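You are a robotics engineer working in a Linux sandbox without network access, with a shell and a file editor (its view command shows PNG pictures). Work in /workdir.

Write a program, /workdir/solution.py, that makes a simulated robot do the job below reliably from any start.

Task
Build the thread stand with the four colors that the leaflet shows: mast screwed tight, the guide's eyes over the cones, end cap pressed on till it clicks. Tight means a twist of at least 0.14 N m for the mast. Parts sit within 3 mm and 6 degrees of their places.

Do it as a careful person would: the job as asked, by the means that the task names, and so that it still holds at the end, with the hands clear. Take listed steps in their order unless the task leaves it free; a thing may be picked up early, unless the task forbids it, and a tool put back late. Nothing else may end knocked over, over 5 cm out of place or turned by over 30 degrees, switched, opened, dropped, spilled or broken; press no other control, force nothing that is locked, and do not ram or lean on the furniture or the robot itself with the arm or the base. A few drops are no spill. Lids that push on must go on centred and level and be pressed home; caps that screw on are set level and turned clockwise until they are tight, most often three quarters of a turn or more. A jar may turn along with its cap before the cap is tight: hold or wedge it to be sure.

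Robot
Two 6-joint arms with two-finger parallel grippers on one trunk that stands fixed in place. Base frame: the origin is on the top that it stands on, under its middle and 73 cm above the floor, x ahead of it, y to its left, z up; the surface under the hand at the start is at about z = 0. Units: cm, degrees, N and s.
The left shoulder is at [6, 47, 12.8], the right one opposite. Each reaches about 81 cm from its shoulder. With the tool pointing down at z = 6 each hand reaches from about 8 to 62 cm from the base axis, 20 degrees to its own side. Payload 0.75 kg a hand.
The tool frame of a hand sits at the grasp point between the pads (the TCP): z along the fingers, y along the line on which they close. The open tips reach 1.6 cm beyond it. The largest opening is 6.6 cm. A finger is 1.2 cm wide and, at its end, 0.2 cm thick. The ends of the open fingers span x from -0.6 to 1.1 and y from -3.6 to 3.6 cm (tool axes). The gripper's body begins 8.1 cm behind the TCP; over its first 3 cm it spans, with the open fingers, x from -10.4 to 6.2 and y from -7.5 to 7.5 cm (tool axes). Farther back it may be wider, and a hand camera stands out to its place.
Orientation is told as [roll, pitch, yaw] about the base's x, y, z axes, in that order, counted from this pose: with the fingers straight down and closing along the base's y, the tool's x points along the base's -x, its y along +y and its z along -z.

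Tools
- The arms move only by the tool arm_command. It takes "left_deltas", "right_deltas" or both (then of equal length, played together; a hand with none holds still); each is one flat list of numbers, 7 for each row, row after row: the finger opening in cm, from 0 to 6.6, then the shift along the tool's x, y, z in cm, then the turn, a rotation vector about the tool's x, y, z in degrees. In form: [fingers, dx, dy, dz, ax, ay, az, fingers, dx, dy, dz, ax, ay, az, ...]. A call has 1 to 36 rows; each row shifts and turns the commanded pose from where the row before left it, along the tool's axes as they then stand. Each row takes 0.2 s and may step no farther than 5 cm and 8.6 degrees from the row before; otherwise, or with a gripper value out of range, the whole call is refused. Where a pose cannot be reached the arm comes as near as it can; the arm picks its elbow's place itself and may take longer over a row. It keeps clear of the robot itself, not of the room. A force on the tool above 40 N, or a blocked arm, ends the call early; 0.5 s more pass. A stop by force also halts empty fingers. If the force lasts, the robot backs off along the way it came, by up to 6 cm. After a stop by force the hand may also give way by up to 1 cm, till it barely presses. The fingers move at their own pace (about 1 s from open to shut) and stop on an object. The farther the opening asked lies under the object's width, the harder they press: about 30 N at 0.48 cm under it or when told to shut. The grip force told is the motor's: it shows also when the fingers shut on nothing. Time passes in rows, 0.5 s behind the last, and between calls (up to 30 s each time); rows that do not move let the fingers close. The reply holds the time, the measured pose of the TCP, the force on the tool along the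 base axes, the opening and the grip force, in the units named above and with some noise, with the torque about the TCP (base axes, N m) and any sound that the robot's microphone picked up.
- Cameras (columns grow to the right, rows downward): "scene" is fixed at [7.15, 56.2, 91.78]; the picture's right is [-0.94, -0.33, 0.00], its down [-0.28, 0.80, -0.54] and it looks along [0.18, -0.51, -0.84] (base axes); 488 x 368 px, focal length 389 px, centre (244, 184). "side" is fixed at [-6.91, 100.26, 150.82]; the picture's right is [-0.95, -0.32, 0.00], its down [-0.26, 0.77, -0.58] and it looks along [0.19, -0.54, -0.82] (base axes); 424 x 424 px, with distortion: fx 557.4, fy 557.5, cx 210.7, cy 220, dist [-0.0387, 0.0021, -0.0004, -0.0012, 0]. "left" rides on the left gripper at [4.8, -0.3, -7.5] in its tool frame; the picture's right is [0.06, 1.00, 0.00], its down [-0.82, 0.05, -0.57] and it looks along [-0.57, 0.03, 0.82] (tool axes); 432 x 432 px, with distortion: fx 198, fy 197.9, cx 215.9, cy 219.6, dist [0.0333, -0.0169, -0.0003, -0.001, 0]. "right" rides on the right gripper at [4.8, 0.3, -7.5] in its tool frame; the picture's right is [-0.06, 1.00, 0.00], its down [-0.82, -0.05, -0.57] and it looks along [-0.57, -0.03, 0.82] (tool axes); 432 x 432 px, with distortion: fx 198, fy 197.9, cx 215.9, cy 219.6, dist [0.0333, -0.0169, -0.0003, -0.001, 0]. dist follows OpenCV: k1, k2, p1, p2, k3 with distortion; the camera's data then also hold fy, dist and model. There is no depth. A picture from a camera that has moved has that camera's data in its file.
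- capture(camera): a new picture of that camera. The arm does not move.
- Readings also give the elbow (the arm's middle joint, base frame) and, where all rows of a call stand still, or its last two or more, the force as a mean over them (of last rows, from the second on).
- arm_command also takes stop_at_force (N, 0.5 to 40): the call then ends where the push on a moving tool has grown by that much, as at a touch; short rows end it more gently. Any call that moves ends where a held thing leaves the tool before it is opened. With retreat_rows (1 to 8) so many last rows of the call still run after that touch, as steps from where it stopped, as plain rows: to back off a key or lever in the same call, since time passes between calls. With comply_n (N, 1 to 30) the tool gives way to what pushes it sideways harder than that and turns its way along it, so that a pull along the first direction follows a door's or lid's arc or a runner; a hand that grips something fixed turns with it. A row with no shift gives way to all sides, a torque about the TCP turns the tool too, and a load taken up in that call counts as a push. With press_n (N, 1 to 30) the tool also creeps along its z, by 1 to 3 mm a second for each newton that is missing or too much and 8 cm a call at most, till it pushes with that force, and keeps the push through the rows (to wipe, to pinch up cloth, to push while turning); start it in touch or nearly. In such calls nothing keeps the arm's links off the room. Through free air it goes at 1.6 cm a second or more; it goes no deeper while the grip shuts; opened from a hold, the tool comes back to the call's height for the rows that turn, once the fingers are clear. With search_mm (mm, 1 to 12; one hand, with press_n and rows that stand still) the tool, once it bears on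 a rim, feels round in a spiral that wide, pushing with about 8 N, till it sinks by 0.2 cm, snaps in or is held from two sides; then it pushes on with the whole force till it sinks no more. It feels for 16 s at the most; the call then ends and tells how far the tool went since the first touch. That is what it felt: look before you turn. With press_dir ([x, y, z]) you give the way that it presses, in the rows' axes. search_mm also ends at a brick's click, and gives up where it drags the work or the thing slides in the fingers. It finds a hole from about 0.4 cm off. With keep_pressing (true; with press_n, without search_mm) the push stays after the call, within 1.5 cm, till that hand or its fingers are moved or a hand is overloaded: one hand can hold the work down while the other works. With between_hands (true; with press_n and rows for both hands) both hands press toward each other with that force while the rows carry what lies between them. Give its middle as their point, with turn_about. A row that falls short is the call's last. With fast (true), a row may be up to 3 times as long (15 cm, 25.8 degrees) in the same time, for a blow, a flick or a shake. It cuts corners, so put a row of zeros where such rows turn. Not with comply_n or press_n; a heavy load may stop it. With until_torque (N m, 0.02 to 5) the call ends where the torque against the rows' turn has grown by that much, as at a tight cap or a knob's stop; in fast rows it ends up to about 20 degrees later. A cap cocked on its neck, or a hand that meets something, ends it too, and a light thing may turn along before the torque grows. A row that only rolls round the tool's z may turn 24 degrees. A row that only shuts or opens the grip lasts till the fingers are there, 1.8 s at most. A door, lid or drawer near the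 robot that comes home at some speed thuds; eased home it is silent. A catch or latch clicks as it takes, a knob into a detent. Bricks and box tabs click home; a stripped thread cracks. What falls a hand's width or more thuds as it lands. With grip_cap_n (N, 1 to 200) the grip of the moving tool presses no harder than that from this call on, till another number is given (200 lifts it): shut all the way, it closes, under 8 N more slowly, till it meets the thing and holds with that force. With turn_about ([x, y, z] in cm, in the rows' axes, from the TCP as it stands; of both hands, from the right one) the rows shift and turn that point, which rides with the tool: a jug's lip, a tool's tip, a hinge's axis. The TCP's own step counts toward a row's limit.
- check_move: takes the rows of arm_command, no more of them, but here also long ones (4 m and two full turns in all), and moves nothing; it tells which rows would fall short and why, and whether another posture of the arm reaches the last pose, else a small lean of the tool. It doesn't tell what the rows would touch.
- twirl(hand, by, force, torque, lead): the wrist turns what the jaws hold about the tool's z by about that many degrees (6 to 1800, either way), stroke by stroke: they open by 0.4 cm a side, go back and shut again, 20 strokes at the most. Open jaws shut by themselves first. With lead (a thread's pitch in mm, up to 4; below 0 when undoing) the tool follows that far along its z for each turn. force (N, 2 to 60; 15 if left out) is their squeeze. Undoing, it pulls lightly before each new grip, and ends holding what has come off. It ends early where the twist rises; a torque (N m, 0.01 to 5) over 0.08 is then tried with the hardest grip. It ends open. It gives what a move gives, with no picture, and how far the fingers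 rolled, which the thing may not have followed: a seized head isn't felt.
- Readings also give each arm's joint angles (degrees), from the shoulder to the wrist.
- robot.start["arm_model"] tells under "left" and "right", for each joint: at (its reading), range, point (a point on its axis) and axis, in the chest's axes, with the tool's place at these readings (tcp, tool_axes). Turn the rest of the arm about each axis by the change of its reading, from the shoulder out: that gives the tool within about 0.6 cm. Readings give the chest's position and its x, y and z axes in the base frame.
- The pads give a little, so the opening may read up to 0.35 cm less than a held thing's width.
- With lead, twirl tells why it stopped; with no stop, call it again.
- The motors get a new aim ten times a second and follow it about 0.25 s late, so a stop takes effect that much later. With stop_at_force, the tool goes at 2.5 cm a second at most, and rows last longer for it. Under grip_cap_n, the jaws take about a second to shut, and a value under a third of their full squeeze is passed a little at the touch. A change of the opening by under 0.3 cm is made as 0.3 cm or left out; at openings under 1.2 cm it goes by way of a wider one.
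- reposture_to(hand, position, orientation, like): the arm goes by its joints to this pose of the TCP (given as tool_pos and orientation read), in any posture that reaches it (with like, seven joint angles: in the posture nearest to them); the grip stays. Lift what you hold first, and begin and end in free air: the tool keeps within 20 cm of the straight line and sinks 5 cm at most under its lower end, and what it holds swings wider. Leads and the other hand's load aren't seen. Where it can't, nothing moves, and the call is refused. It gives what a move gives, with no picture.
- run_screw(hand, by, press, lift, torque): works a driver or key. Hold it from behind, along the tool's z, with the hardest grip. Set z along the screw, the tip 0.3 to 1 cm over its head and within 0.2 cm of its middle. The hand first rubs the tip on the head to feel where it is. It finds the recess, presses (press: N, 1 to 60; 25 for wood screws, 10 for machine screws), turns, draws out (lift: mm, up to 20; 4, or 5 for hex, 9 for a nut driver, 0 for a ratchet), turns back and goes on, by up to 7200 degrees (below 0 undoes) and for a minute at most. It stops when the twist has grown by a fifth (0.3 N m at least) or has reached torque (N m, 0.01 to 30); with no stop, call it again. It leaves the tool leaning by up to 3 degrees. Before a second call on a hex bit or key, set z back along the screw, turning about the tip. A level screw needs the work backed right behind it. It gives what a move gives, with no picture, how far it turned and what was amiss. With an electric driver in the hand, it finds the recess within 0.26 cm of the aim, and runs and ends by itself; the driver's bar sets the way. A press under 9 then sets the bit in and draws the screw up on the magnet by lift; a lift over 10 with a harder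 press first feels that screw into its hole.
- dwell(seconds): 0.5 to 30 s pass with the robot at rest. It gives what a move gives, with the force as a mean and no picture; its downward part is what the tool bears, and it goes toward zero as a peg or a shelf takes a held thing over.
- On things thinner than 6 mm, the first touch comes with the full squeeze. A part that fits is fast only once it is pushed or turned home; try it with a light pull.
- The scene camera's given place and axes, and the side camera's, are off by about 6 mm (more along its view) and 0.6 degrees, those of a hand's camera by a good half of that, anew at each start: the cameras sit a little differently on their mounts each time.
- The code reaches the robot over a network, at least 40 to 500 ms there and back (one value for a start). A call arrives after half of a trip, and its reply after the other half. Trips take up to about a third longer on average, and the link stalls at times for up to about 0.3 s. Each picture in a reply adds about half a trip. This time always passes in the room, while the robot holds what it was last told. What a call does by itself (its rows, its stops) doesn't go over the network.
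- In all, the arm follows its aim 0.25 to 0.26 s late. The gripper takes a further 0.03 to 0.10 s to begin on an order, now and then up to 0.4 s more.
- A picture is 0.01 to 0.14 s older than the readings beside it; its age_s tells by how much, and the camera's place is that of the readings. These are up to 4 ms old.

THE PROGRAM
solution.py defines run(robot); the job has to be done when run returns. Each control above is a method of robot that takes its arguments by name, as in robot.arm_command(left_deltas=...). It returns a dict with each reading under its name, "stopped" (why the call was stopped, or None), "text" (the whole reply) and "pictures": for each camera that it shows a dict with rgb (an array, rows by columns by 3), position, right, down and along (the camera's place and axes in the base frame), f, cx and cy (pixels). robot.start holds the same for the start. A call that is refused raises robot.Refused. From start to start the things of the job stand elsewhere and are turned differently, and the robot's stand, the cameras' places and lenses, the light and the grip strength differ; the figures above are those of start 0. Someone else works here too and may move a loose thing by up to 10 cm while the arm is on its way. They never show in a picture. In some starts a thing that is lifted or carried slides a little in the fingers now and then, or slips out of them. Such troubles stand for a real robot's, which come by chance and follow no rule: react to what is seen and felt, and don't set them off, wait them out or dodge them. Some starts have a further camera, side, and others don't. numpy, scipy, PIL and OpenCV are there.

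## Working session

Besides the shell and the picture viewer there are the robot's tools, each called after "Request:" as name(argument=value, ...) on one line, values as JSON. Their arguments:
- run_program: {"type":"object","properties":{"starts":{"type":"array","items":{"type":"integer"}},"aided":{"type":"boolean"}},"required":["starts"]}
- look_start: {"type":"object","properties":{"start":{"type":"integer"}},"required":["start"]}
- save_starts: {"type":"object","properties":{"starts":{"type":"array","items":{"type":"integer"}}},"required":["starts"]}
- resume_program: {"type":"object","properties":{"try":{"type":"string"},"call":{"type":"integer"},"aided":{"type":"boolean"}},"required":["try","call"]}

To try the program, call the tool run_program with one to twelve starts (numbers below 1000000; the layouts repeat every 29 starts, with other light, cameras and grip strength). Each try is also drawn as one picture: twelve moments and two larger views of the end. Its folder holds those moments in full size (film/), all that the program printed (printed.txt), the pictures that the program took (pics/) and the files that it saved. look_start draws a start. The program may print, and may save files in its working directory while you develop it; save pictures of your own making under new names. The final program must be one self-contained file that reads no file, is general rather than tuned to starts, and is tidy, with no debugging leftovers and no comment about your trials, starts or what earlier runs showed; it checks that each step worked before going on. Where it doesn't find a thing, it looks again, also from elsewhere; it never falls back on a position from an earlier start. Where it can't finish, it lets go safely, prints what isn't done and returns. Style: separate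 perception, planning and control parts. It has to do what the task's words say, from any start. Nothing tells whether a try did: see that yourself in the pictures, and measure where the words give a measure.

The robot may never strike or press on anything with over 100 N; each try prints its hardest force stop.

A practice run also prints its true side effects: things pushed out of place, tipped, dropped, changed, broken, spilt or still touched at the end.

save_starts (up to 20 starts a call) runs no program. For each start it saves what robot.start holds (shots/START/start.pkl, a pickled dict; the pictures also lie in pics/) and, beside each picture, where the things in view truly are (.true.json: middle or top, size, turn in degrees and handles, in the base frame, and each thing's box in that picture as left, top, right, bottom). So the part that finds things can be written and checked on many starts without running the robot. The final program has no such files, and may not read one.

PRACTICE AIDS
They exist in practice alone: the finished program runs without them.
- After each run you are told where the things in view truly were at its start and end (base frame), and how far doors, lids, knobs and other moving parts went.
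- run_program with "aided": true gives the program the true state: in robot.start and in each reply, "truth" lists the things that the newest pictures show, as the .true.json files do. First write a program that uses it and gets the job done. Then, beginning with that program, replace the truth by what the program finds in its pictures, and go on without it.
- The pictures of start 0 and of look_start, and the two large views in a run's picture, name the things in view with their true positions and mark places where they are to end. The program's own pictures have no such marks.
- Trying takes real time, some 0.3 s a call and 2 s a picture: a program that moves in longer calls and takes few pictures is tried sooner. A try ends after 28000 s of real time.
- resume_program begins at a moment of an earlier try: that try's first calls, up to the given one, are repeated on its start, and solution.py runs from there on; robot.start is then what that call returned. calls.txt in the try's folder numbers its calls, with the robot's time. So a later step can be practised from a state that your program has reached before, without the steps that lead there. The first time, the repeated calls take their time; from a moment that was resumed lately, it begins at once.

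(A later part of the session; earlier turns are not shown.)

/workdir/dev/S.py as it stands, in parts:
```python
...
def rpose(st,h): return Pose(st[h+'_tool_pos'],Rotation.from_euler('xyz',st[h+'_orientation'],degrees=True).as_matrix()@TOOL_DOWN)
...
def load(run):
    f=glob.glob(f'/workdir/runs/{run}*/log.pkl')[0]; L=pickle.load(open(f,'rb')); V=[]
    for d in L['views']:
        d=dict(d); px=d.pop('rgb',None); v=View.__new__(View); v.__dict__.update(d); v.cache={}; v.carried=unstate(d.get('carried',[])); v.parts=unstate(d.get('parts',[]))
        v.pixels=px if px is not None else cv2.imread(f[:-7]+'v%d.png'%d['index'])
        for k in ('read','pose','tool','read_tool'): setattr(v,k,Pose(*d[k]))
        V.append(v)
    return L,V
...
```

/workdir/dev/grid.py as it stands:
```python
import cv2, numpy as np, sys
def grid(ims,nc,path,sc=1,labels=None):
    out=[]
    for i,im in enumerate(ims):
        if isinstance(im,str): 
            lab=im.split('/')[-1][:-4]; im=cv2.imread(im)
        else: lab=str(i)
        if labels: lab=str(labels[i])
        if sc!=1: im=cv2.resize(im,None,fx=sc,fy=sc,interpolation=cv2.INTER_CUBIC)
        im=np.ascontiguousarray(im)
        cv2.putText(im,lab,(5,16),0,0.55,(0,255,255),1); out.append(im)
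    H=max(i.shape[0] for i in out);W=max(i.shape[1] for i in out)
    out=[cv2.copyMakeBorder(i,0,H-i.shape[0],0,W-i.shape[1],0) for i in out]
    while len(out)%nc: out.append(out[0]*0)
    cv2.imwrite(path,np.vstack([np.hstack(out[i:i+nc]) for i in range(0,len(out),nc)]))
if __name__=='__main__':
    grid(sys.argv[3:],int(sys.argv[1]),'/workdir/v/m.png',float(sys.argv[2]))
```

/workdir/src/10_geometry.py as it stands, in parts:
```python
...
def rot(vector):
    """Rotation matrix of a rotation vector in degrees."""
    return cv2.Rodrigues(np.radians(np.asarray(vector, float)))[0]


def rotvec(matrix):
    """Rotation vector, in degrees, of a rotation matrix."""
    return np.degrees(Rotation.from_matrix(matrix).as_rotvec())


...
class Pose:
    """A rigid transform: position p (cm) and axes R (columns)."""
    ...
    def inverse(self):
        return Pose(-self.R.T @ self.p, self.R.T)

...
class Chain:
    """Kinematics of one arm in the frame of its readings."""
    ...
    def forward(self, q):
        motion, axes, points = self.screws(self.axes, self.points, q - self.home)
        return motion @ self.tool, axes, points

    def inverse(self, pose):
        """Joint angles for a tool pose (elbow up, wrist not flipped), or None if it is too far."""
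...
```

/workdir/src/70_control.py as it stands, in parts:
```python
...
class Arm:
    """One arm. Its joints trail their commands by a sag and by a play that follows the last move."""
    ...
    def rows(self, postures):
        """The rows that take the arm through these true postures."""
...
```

```bash
cd /workdir/dev && cat > t66.py <<'E'
from S import *
def joints(run,hand):
    f=glob.glob(f'/workdir/runs/{run}*/log.pkl')[0]; L=pickle.load(open(f,'rb')); ch=Chain(L['start'],hand)
    q=ch.inverse(rpose(L['start'],hand)); cmd=ch.forward(q+Arm.SAG)[0]; out=[]
    for n,k,r in L['calls']:
        if 'clock' not in r: continue
        d=np.reshape(k.get(hand+'_deltas',[]),(-1,7))
        for row in d: cmd=cmd@Pose(row[1:4],rot(row[4:]))
        rd=rpose(r,hand)
        if r['stopped']: cmd=rd
        if len(d): out.append((n,len(d),cmd,rd,np.array(r[hand+'_contact_force']),r))
    return L,ch,out
if __name__=='__main__':
    run,hand,a,b=sys.argv[1:5]; L,ch,O=joints(run,hand); last=None
    for n,k,cmd,rd,F,r in O:
        c,q=ch.inverse(cmd),ch.inverse(rd)
        if int(a)<=n<=int(b): print(n,k,'dc',(c-last[0]),'dq',(q-last[1]),'c-q',(c-q),'F',F)
        last=c,q
E
grep -n "^INSERT\|^FEEL" ../runs/030_start20/note.txt | awk -F: '{print $1}' | sed -n 21,26p; awk '/^STEP 8/{f=1} f' ../runs/030_start20/note.txt | grep "^  #\|^FEEL" | awk '{printf "%s ",$1}' | cut -c1-400; echo; python3 t66.py 030_start20 left 299 335
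```

```text
430
439
446
460
470
483
#272 #273 #275 #276 #277 #279 #281 #282 #283 FEEL #284 #286 #287 #288 #289 #290 FEEL #291 #293 #294 #295 #296 #297 #298 #299 #300 FEEL #301 #303 #304 #305 #306 FEEL #307 #309 #310 #311 FEEL #312 #314 #315 #316 #317 #318 #319 #320 #321 #322 FEEL #323 #325 #326 #327 #328 #329 FEEL #330 #332 #333 #334 #335 #336 #337 #338 #339 FEEL #340 #342 #343 #344 #345 FEEL #346 #348 #349 #350 #351 #352 #353 #354 

299 1 dc [-0.    0.2   0.09  0.1  -0.26 -0.  ] dq [ 0.01 -0.    0.11 -0.02 -0.31  0.  ] c-q [ 0.12 -0.38 -0.73  0.16 -0.13  0.1 ] F [-4.7  7.  -2.4]
300 1 dc [-0.    0.18  0.09  0.1  -0.08  0.  ] dq [-0.13  0.07 -0.08  0.19 -0.21 -0.04] c-q [ 0.24 -0.27 -0.56  0.08  0.    0.13] F [-3.   4.8  0.1]
301 4 dc [-0.    1.47 -6.45 -0.    4.56 -0.29] dq [ 0.03  1.72 -6.05 -0.03  4.63 -0.08] c-q [ 0.21 -0.52 -0.97  0.1  -0.07 -0.08] F [-6.4 10.7 -7.4]
303 4 dc [ 0.23 -1.96  5.48 -0.39 -3.6   0.49] dq [-0.01 -1.52  5.39  0.06 -4.07  0.01] c-q [ 0.45 -0.96 -0.87 -0.34  0.4   0.39] F [ 4.2 -5.8  4.1]
304 1 dc [-0.16 -0.02  0.    0.03  0.5  -0.16] dq [ 0.02 -0.02  0.14  0.02  0.08  0.02] c-q [ 0.27 -0.96 -1.   -0.33  0.82  0.21] F [ 1.6 -4.8  1.5]
305 1 dc [-0.    0.18  0.11 -0.01 -0.46 -0.  ] dq [-0.    0.06 -0.09  0.01  0.13  0.  ] c-q [ 0.27 -0.83 -0.81 -0.35  0.23  0.21] F [-1.6  1.7 -2.7]
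306 1 dc [-0.    0.19  0.1  -0.02 -0.17 -0.  ] dq [ 0.   -0.01  0.03 -0.   -0.02 -0.  ] c-q [ 0.26 -0.64 -0.74 -0.37  0.08  0.21] F [ 0.  -0.1  1.4]
307 4 dc [ 0.    1.47 -6.35 -0.01  4.46 -0.29] dq [-0.01  0.92 -5.19 -0.05  3.8  -0.35] c-q [ 0.28 -0.08 -1.9  -0.33  0.74  0.27] F [-7.1  9.8 -7.4]
309 3 dc [ 0.21 -1.38  5.25 -0.01 -3.63  0.48] dq [ 0.11 -0.96  4.7  -0.06 -3.24 -0.03] c-q [ 0.37 -0.5  -1.35 -0.28  0.35  0.78] F [-5.3  9.5 -7.3]
310 1 dc [-0.16  0.02  0.   -0.01 -0.28 -0.16] dq [ 0.    0.24 -0.62 -0.08  0.27  0.29] c-q [ 0.21 -0.73 -0.72 -0.2  -0.2   0.32] F [-3.4  7.2 -5. ]
311 1 dc [-0.    0.2   0.09  0.37 -0.24 -0.  ] dq [-0.    0.06 -0.05  0.15 -0.22  0.09] c-q [ 0.21 -0.58 -0.57  0.01 -0.22  0.24] F [-2.   3.5 -0.5]
312 3 dc [-0.    1.1  -4.93 -0.    3.4  -0.26] dq [-0.01  1.12 -4.65 -0.01  2.93 -0.17] c-q [ 0.22 -0.6  -0.86  0.01  0.25  0.15] F [-5.6  9.5 -6.5]
314 4 dc [-0.25 -1.83  5.86  0.02 -3.31  0.02] dq [-0.08 -1.65  5.06  0.14 -2.93 -0.02] c-q [ 0.05 -0.78 -0.06 -0.11 -0.13  0.18] F [-1.5  3.1 -0.9]
315 1 dc [ 0.16  0.19  0.1  -0.44 -0.16  0.16] dq [-0.03  0.13  0.53 -0.37 -0.42 -0.04] c-q [ 0.24 -0.72 -0.49 -0.18  0.14  0.38] F [ 0.5 -0.9  1.7]
316 1 dc [ 0.    0.   -0.    0.57 -0.07  0.  ] dq [ 0.02 -0.07  0.12  0.19 -0.07  0.02] c-q [ 0.23 -0.65 -0.61  0.2   0.14  0.37] F [-2.9  2.9 -2.5]
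317 1 dc [-0.    0.01 -0.    0.06 -0.08  0.  ] dq [ 0.   -0.01  0.03 -0.   -0.02 -0.  ] c-q [ 0.23 -0.63 -0.65  0.25  0.08  0.37] F [-3.   3.9 -1.9]
318 1 dc [-0.    0.01 -0.    0.06 -0.08  0.  ] dq [ 0.   -0.01  0.03 -0.   -0.02 -0.  ] c-q [ 0.23 -0.62 -0.68  0.31  0.03  0.37] F [-2.3  3.4 -0.6]
319 1 dc [ 0.    0.19  0.1   0.06 -0.2  -0.  ] dq [ 0.05  0.02  0.05  0.19 -0.09  0.05] c-q [ 0.18 -0.45 -0.63  0.19 -0.08  0.32] F [-0.8  1.2 -0.1]
320 1 dc [-0.    0.19  0.1  -0.49 -0.15 -0.  ] dq [-0.05  0.13 -0.08  0.1  -0.16 -0.05] c-q [ 0.23 -0.39 -0.45 -0.4  -0.07  0.37] F [ 1.6 -1.3  3. ]
321 1 dc [-0.    0.17  0.1  -0.17  0.01 -0.  ] dq [ 0.05  0.11  0.17 -0.21 -0.26  0.05] c-q [ 0.17 -0.32 -0.53 -0.36  0.2   0.32] F [-0.3  0.5  3.6]
322 1 dc [-0.    0.16  0.11 -0.06  0.42 -0.  ] dq [ 0.08  0.04 -0.07 -0.09  0.04 -0.02] c-q [ 0.09 -0.2  -0.35 -0.33  0.58  0.34] F [-1.8  2.1  3.2]
323 4 dc [-0.    1.5  -6.45 -0.01  4.18 -0.29] dq [ 0.03  1.52 -5.12 -0.05  4.11  0.1 ] c-q [ 0.06 -0.21 -1.67 -0.28  0.65 -0.06] F [-6.9 11.3 -7.8]
325 4 dc [-0.02 -1.71  4.45  0.41 -2.85  0.41] dq [-0.03 -1.26  3.8   0.21 -2.57 -0.07] c-q [ 0.07 -0.66 -1.03 -0.08  0.37  0.42] F [ 2.4 -5.6  3.5]
326 1 dc [-0.    0.01 -0.   -0.41 -0.12 -0.16] dq [-0.01  0.02 -0.03  0.    0.01 -0.01] c-q [ 0.08 -0.67 -1.   -0.49  0.23  0.27] F [-0.2 -0.9 -0.3]
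327 1 dc [-0.    0.01 -0.   -0.06 -0.12 -0.  ] dq [-0.16 -0.    0.01  0.04  0.   -0.15] c-q [ 0.24 -0.65 -1.01 -0.6   0.12  0.42] F [-4.4  7.  -5.5]
328 1 dc [-0.    0.01 -0.    0.43 -0.13  0.  ] dq [-0.02  0.09 -0.31 -0.01  0.02 -0.03] c-q [ 0.26 -0.73 -0.7  -0.15 -0.04  0.45] F [-6.5 10.1 -6.2]
329 1 dc [-0.    0.18  0.1   0.13 -0.07 -0.  ] dq [ 0.01  0.03 -0.04 -0.    0.02  0.01] c-q [ 0.25 -0.58 -0.56 -0.02 -0.12  0.44] F [-1.5  3.1  0.3]
330 3 dc [-0.    1.12 -4.91 -0.01  3.37 -0.25] dq [ 0.02  1.06 -4.38 -0.1   3.14 -0.03] c-q [ 0.23 -0.51 -1.09  0.07  0.11  0.21] F [-6.2  9.7 -7.2]
332 3 dc [ 0.33 -1.75  5.62 -0.46 -3.54  0.57] dq [ 0.21 -1.67  5.   -0.14 -3.42  0.04] c-q [ 0.35 -0.59 -0.47 -0.25  0.    0.74] F [-2.4  4.3 -2.9]
333 1 dc [-0.16  0.17  0.11  0.   -0.04 -0.16] dq [ 0.03  0.1   0.04 -0.02 -0.23  0.02] c-q [ 0.15 -0.51 -0.4  -0.23  0.19  0.56] F [ 1.1 -2.4  3.9]
334 1 dc [-0.    0.16  0.11 -0.02  0.45 -0.  ] dq [ 0.01  0.42  0.01 -0.05  0.57  0.24] c-q [ 0.14 -0.78 -0.3  -0.19  0.07  0.32] F [-2.1  3.  -1.9]
335 1 dc [-0.    0.03 -0.   -0.02 -0.64 -0.  ] dq [-0.03  0.12 -0.08  0.02  0.06 -0.02] c-q [ 0.17 -0.87 -0.22 -0.23 -0.63  0.34] F [-3.3  5.8 -4.1]
```

```bash
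cd /workdir/dev && cat > t67.py <<'E'
from S import *
import itertools
for run in ('030_start20','030_start21','030_start0','030_start4'):
    f=glob.glob(f'/workdir/runs/{run}*/log.pkl')[0]; L=pickle.load(open(f,'rb')); ch={h:Chain(L['start'],h) for h in('left','right')}
    M={}; rows=[]
    for d in L['views']:
        m=Pose(*d['read_tool']).inverse()@Pose(*d['read']); M.setdefault(d['hand'],m); t=Pose(*d['read'])@M[d['hand']].inverse()
        rt=Pose(*d['read_tool']); q=ch[d['hand']].inverse(t)
        rows.append((d['index'],np.linalg.norm(t.p-rt.p),np.linalg.norm(rotvec(t.R@rt.R.T)),np.zeros(6) if q is None else q-d['q']))
    A=np.array([r[1:3] for r in rows]); print(run,'shift pct',np.percentile(A[:,0],[50,90,100]),'turn pct',np.percentile(A[:,1],[50,90,100]))
    for r in sorted(rows,key=lambda r:-r[2])[:4]: print('  ',r[0],'%.2f %.2f'%r[1:3],r[3])
print([k for k in L['calls'][5][2]])
E
python3 t67.py; python3 - <<'E'
import pickle,glob
for f in sorted(glob.glob('/workdir/runs/00*/log.pkl'))[:3]:
    L=pickle.load(open(f,'rb'))
    try: print(f,[list(e['r'].keys()) for e in L if e['kind']=='cap'][:1])
    except Exception as e: print(e)
E
```

```text
030_start20 shift pct [0.06 0.09 0.21] turn pct [0.11 0.18 0.36]
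   112 0.21 0.36 [-0.12 -1.07  1.68  0.03 -0.92 -0.35]
   102 0.07 0.30 [ 0.03  0.04 -0.01  0.12 -0.07 -0.2 ]
   113 0.07 0.29 [ 0.03 -0.13  0.17 -0.06 -0.32  0.05]
   8 0.03 0.26 [ 0.02  0.06 -0.1  -0.06  0.09 -0.25]
030_start21 shift pct [0.08 0.16 0.2 ] turn pct [0.12 0.19 0.29]
   53 0.08 0.29 [ 0.05 -0.16  0.2  -0.07 -0.3   0.15]
   151 0.03 0.25 [ 0.09 -0.05  0.04 -0.21 -0.13 -0.06]
   153 0.12 0.24 [-0.11 -0.15  0.1   0.24  0.11  0.06]
   180 0.07 0.23 [ 0.01 -0.12  0.04  0.08 -0.13  0.11]
030_start0 shift pct [0.08 0.13 0.16] turn pct [0.11 0.19 0.26]
   17 0.10 0.26 [ 0.11 -0.07  0.1   0.07  0.03 -0.13]
   13 0.06 0.26 [-0.03 -0.11  0.18 -0.07 -0.31 -0.07]
   9 0.13 0.25 [-0.02  0.02  0.11 -0.02 -0.38  0.02]
   38 0.12 0.24 [ 0.04  0.07  0.01  0.21 -0.2  -0.12]
030_start4 shift pct [0.08 0.12 0.22] turn pct [0.19 0.26 0.61]
   82 0.22 0.61 [ 0.13 -0.22  0.11 -0.03 -0.5   0.24]
   84 0.19 0.45 [ 0.05 -0.5   0.65  0.29 -0.49  0.22]
   6 0.14 0.44 [ 0.03 -0.18  0.11  0.28 -0.01  0.44]
   33 0.08 0.34 [-0.01 -0.08  0.03  0.19 -0.2  -0.08]
['stopped', 'text', 'clock', 'left_tool_pos', 'left_orientation', 'left_contact_force', 'left_torque', 'left_opening', 'left_gripper_force', 'left_joint angles', 'left_elbow', 'right_tool_pos', 'right_orientation', 'right_contact_force', 'right_torque', 'right_opening', 'right_gripper_force', 'right_joint angles', 'right_elbow', "left joints allow a turn about the tool's z of", "right joints allow a turn about the tool's z of", 'chest position', 'chest axes']
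'kind'
/workdir/runs/004_start12/log.pkl [['stopped', 'text', 'taken', 'pictures']]
/workdir/runs/004_start18/log.pkl [['stopped', 'text', 'taken', 'pictures']]
```

```bash
cd /workdir && wc -l src/*.py && cat src/00_head.py src/10_geometry.py src/20_models.py
```

```text
    14 src/00_head.py
   165 src/10_geometry.py
   154 src/20_models.py
   370 src/30_camera.py
   176 src/40_fit.py
   187 src/50_find.py
   151 src/55_room.py
   147 src/60_space.py
   265 src/65_plan.py
   168 src/70_control.py
   190 src/80_worker.py
   226 src/85_job.py
    18 src/90_run.py
  2231 total
"""Builds the four-cone thread stand that the leaflet shows."""
import functools
import itertools

import cv2
import numpy as np
from scipy import ndimage
from scipy.sparse.csgraph import dijkstra
from scipy.spatial import ConvexHull
from scipy.spatial.transform import Rotation


class Trouble(Exception):
    """A step that did not work out."""
# ======================================================================================
# Geometry
# ======================================================================================
UP = np.array([0.0, 0.0, 1.0])
TOOL_DOWN = np.diag([-1.0, 1.0, -1.0])


def unit(v):
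    v = np.asarray(v, float)
    return v / np.maximum(np.linalg.norm(v, axis=-1, keepdims=True), 1e-12)


def cross(a, b):
    return a[..., [1, 2, 0]] * b[..., [2, 0, 1]] - a[..., [2, 0, 1]] * b[..., [1, 2, 0]]


def rot(vector):
    """Rotation matrix of a rotation vector in degrees."""
    return cv2.Rodrigues(np.radians(np.asarray(vector, float)))[0]


def rotvec(matrix):
    """Rotation vector, in degrees, of a rotation matrix."""
    return np.degrees(Rotation.from_matrix(matrix).as_rotvec())


def angle_between(a, b):
    return float(np.degrees(np.arctan2(np.linalg.norm(cross(a, b)), np.dot(a, b))))


def angle_about(axis, a, b):
    """The signed angle from a to b, seen along an axis."""
    return float(np.degrees(np.arctan2(axis @ cross(a, b), a @ b - (a @ axis) * (b @ axis))))


def swing(a, b):
    """The smallest rotation that takes direction a to direction b."""
    axis = cross(unit(a), unit(b))
    if np.linalg.norm(axis) < 1e-9:
        axis = cross(unit(a), unit([0.6, 0.8, 0.1]))
    return rot(unit(axis) * angle_between(a, b))


def heading(v):
    return float(np.degrees(np.arctan2(v[1], v[0])))


def wrap(angle):
    return (angle + 180.0) % 360.0 - 180.0


def flat_distance(a, b):
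    return float(np.hypot(a[0] - b[0], a[1] - b[1]))


class Pose:
    """A rigid transform: position p (cm) and axes R (columns)."""

    def __init__(self, p=(0.0, 0.0, 0.0), R=None):
        self.p = np.array(p, float)
        self.R = np.eye(3) if R is None else np.array(R, float)

    def __matmul__(self, other):
        return Pose(self.p + self.R @ other.p, self.R @ other.R)

    def __call__(self, points):
        return np.asarray(points, float) @ self.R.T + self.p

    def inverse(self):
        return Pose(-self.R.T @ self.p, self.R.T)

    def local(self, points):
        return (np.asarray(points, float) - self.p) @ self.R

    def shifted(self, shift):
        return Pose(self.p + shift, self.R)

    def raised(self, height):
        return Pose(self.p + UP * height, self.R)

    def turned(self, vector, about=None):
        """Turned by a rotation vector (base axes) about a point, by default its own."""
        about = self.p if about is None else about
        turn = rot(vector)
        return Pose(about + turn @ (self.p - about), turn @ self.R)

    def toward(self, other, share):
        return Pose(self.p + share * (other.p - self.p), self.R @ rot(share * rotvec(self.R.T @ other.R)))

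    @property
    def axis(self):
        return self.R[:, 2]

    @property
    def tilt(self):
        return angle_between(self.axis, UP)

    @property
    def yaw(self):
        return heading(self.R[:, 0])


def flat_pose(x, y, z, yaw=0.0):
    return Pose((x, y, z), rot(UP * yaw))


def tool_pose(position, yaw, lean=0.0):
    """Fingers down, leaning by `lean` degrees toward the direction `yaw`."""
    return Pose(position, rot(UP * yaw) @ rot([0.0, -lean, 0.0]) @ TOOL_DOWN)


class Chain:
    """Kinematics of one arm in the frame of its readings."""
    JOINTS = [0, 1, 3, 4, 5, 6]

    def __init__(self, start, hand):
        model = start["arm_model"][hand]
        chest = Pose(start["chest position"], np.array(start["chest axes"]).T)
        self.home = np.array(model["at"])[self.JOINTS]
        self.limits = np.array(model["range"])[self.JOINTS]
        self.points = chest(np.array(model["point"])[self.JOINTS])
        self.axes = unit(np.array(model["axis"])[self.JOINTS] @ chest.R.T)
        u, _, vt = np.linalg.svd(np.array(model["tool_axes"]).T)
        self.tool = chest @ Pose(model["tcp"], u @ vt)
        self.shoulder = self.points[1]
        self.wrist = self.tool.local(self.points[4])

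    @staticmethod
    def screws(axes, points, angles):
        """The motion made by turning about each axis in turn, and the axes as it leaves them."""
        R, p = np.eye(3), np.zeros(3)
        new_axes, new_points = np.empty((6, 3)), np.empty((6, 3))
        for j in range(6):
            new_axes[j], new_points[j] = R @ axes[j], R @ points[j] + p
            turn = rot(axes[j] * angles[j])
            p, R = p + R @ (points[j] - turn @ points[j]), R @ turn
        return Pose(p, R), new_axes, new_points

    def forward(self, q):
        motion, axes, points = self.screws(self.axes, self.points, q - self.home)
        return motion @ self.tool, axes, points

    def inverse(self, pose):
        """Joint angles for a tool pose (elbow up, wrist not flipped), or None if it is too far."""
        waist, lift, bend, twist, pitch, roll = self.axes
        upper, fore = self.points[2] - self.shoulder, self.points[4] - self.points[2]
        goal = pose(self.wrist) - self.shoulder
        cosine = (goal @ goal - upper @ upper - fore @ fore) / (2 * np.sqrt((upper @ upper) * (fore @ fore)))
        if abs(cosine) >= 1:
            return None
        turn = np.zeros(6)
        bent, pitched = angle_about(bend, upper, fore), angle_about(pitch, twist, roll)
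        turn[0] = angle_about(waist, upper + fore, goal)
        turn[2] = np.sign(bent) * np.degrees(np.arccos(cosine)) - bent
        turn[1] = angle_about(lift, upper + rot(bend * turn[2]) @ fore, rot(-waist * turn[0]) @ goal)
        rest = (rot(waist * turn[0]) @ rot(lift * turn[1]) @ rot(bend * turn[2])).T @ pose.R @ self.tool.R.T
        turn[4] = np.sign(pitched) * angle_between(twist, rest @ roll) - pitched
        turn[3] = angle_about(twist, rot(pitch * turn[4]) @ roll, rest @ roll)
        turn[5] = angle_about(roll, pitch, (rot(twist * turn[3]) @ rot(pitch * turn[4])).T @ rest @ pitch)
        return wrap(self.home + turn)

    @staticmethod
    def jacobian(axes, points, point):
        """Turn (degrees) and shift (cm) of a point on the tool for a degree of each joint."""
        return np.vstack([axes.T, np.radians(cross(axes, point - points)).T])
# ======================================================================================
# What the parts and the hands look like (cm, each in its own frame, z up from its foot)
# ======================================================================================
def ring(radius, z, x=0.0, y=0.0, count=40):
    angles = np.arange(count) * 2 * np.pi / count
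    return np.stack([x + radius * np.cos(angles), y + radius * np.sin(angles), np.full(count, z)], 1)


def lathe(*profile, x=0.0, y=0.0):
    """Points of a convex body of revolution, from (radius, z) pairs."""
    return np.vstack([ring(radius, z, x, y) for radius, z in profile])


def block(xs, ys, zs):
    return np.array(list(itertools.product(xs, ys, zs)), float)


def surface(pieces):
    """Points spread over convex pieces, under a centimetre apart."""
    points = []
    for piece in pieces:
        for triangle in piece[ConvexHull(piece).simplices]:
            n = int(np.ptp(triangle, axis=0).max() / 0.5) + 1
            a, b = np.triu_indices(n + 1)
            points.append(np.stack([a, b - a, n - b], 1) @ triangle / n)
    points = np.vstack(points)
    return points[np.unique(np.round(points / 0.8), axis=0, return_index=True)[1]]


class Shape:
    """Convex pieces whose outline shows in some materials, and holes (rim, the way it faces).
    `plain` pieces have no colour of their own, at most telling `rims`; `shiny` ones show part of their
    outline; `bulk` only takes up room. `rests` are the tilts at which the thing can lie on level ground."""

    def __init__(self, name, pieces, materials=(), holes=(), plain=(), rims=(), shiny=(), bulk=(), rests=(0,), spins=False):
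        self.name, self.pieces, self.materials, self.plain = name, list(pieces), tuple(materials), [*plain, *shiny]
        self.holes, self.rims, self.shiny, self.rests, self.spins = list(holes), list(rims), list(shiny), rests, spins
        self.solids = self.pieces + self.plain + list(bulk)
        self.corners = np.vstack(self.solids)
        self.middle = (self.corners.min(0) + self.corners.max(0)) / 2

    def faces(self):
        return [np.unique(ConvexHull(piece).equations.round(3), axis=0) for piece in self.solids]

    def cloud(self):
        return surface(self.solids)

    def skin(self):
        """Points on the coloured surface."""
        return surface(self.pieces)

    def distances(self, points, coloured=False):
        """For each point, a lower bound of its distance; negative inside."""
        faces = self.faces[:len(self.pieces)] if coloured else self.faces
        return np.min([(face[:, :3] @ points.T + face[:, 3:]).max(0) for face in faces], axis=0)

    def distance(self, points):
        """The least of these distances, up to 6 cm."""
        near = ((points > self.corners.min(0) - 6) & (points < self.corners.max(0) + 6)).all(1)
        return self.distances(points[near]).min(initial=6.0)


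FINGER_SECTIONS = [(1.6, -0.65, 0.65, 0.25), (-1.5, -0.95, 1.2, 1.3), (-4.5, -1.5, 1.9, 2.8), (-8.1, -2.0, 2.4, 4.2)]
FULL_OPENING = 6.6


@functools.lru_cache(maxsize=None)
def finger_shape(opening):
    """The two fingers in the tool's frame."""
    return Shape("fingers", [np.vstack([block((x0, x1), side * (opening / 2 + np.array([0.0, thick])), (z,))
                                        for z, x0, x1, thick in FINGER_SECTIONS]) for side in (-1, 1)])


HAND_BODY = Shape("hand", [block((-3.5, 3.5), (-7.5, 7.5), (-12.5, -8.1)),
                           block((-10.5, 0.0), (-2.8, 2.8), (-14.0, -8.1)),
                           block((0.0, 6.3), (-2.5, 2.5), (-11.0, -7.0)),
                           block((-3.8, 3.8), (-3.8, 3.8), (-23.0, -12.0))])
TRUNK = Shape("trunk", [lathe((6.0, 0.0), (6.0, 4.0)), lathe((4.0, 4.0), (3.0, 13.0), (1.0, 40.0))])

PLATE_TOP = 1.5
PINS = np.array([(u, -2.55, PLATE_TOP) for u in (-11.25, -3.75, 3.75, 11.25)])
PIN_LENGTH = 6.3
BOSS = np.array([0.0, 3.75, 2.5])
STUD_LENGTH = 1.7
PLATE_CORNERS = [(13.65, -4.55), (13.65, -0.05), (2.73, 4.52)]
PLATE = np.vstack([lathe((1.35, 0.5), (1.35, PLATE_TOP), x=side * x, y=y) for x, y in PLATE_CORNERS for side in (-1, 1)])
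BASE = Shape("base", [PLATE, lathe((1.3, PLATE_TOP), (1.3, BOSS[2]), y=BOSS[1])], ("slate", "black"),
             plain=[lathe((0.4, BOSS[2]), (0.4, BOSS[2] + STUD_LENGTH), y=BOSS[1])],
             shiny=[lathe((0.29, 0.0), (0.29, PIN_LENGTH - 0.25), (0.2, PIN_LENGTH)) + pin for pin in PINS],
             bulk=[block((-12, 12), (-4, 0), (0, 0.5))])

HOLDER_FLANGE = 0.4
HOLDER = Shape("cone holder", [lathe((2.64, 0.0), (2.64, HOLDER_FLANGE)),
                               lathe((2.05, HOLDER_FLANGE), (1.63, 3.55), (1.37, 4.1))],
               ("yellow",), [(ring(0.32, 4.1), UP), (ring(0.32, 0.0), -UP)], rests=(0, 108, 180), spins=True)

THREAD_COLOURS = ("blue", "white", "black", "beige", "red")
CONES = {colour: Shape(colour + " cone", [lathe((2.8, 1.03), (1.86, 9.8))], (colour,), [(ring(0.69, 11.0), UP)],
                       plain=[lathe((2.3, 0.0), (2.2, 1.03)), lathe((1.31, 9.8), (1.19, 11.0))],
                       rests=(0, 96), spins=True) for colour in THREAD_COLOURS}

COLLAR = (18.25, 19.95)
MAST_LENGTH = 22.5
MAST_STARTED, MAST_SEATED = 0.84, 0.3  # its foot over the boss, at the thread's start and end
MAST = Shape("mast", [lathe((1.25, COLLAR[0]), (1.25, COLLAR[1]))], ("black", "slate"),
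             plain=[lathe((0.9, 0.0), (0.9, 1.9)), lathe((0.45, 1.9), (0.45, COLLAR[0])),
                    lathe((0.4, COLLAR[1]), (0.4, MAST_LENGTH))], rims=[(ring(0.9, 1.9), UP)], spins=True)
PEG_BLOCK_TOP = 1.6
PEG_BLOCK = Shape("peg block", [block((-3.0, 3.0), (-3.0, 3.0), (PEG_BLOCK_TOP - 0.01, PEG_BLOCK_TOP))], ("beige",),
                  bulk=[block((-3.0, 3.0), (-3.0, 3.0), (0.0, PEG_BLOCK_TOP))])

HUB_HEIGHT = 1.4
GUIDE = Shape("thread guide",
              [block((-1.3, 1.3), (-1.3, 1.3), (0.0, HUB_HEIGHT)), block((-0.6, 0.6), (-4.9, 0.0), (0.1, 1.3)),
               np.vstack([block((-11.95, 11.95), (-5.4, -4.4), (0.1, 1.3)), block((-11.95, 11.95), (-5.3, -4.5), (0.0, 1.4))])],
              ("white", "slate"), [(ring(0.46, HUB_HEIGHT), UP)],
              plain=[lathe((0.7, 1.1), (0.7, 1.3), x=x, y=y - BOSS[1]) for x, y, _ in PINS])

CAP_HEIGHT = 2.0
CAP = Shape("end cap", [lathe((1.1, 0.0), (1.1, 1.65), (0.75, 1.86), (0.2, CAP_HEIGHT))], ("black", "slate"),
            rests=(0, 90, 180), spins=True)


def on_leaflet(spots, lift=0.0):
    """Points of the leaning sheet, from (right, up) places on it."""
    right, up = np.moveaxis(np.asarray(spots, float), -1, 0)
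    return np.stack([0.5 * up - lift, -right, 0.866 * up], -1)


# The leaflet is known by its two dark drawings of the base. Each cone is drawn in its step and
# in the finished stand, in the order of PINS; bare paper lies beside each drawing.
LEAFLET_PLATES = [[(1.33, 1.85), (1.33, 5.6), (8.3, 8.53), (11.78, 8.53), (18.7, 5.6), (18.7, 1.85)],
                  [(-19.63, 22.0), (-18.9, 23.1), (-13.85, 23.15), (-10.66, 21.83), (-10.66, 21.1), (-11.3, 20.46)]]
LEAFLET = Shape("leaflet", [np.vstack([on_leaflet(plate), on_leaflet(plate, 0.02)]) for plate in LEAFLET_PLATES],
                ("black", "slate"),
                bulk=[np.vstack([block((0.0, 19.8), (-21, 21), (0.0,)), on_leaflet([(-21, 30.6), (21, 30.6)])])])
LEAFLET_CONES = [[(1.99, 24.05), (-12.87, 4.7)], [(3.97, 23.76), (-11.05, 4.4)],
                 [(16.12, 24.05), (-9.24, 4.07)], [(18.2, 23.65), (-7.48, 3.8)]]
LEAFLET_PAPER = [[(6.5, 24.0), (-15.0, 5.0)], [(6.5, 24.0), (-11.5, 7.2)],
                 [(13.0, 25.8), (-7.5, 7.0)], [(13.0, 25.8), (-5.0, 4.5)]]


class Part:
    """A thing in the room: its shape, where it is believed to be and, once fitted, its seat on the base."""

    def __init__(self, shape, pose):
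        self.shape, self.pose, self.seat, self.doubted = shape, pose, None, False

    @property
    def middle(self):
        return self.pose(self.shape.middle)
```

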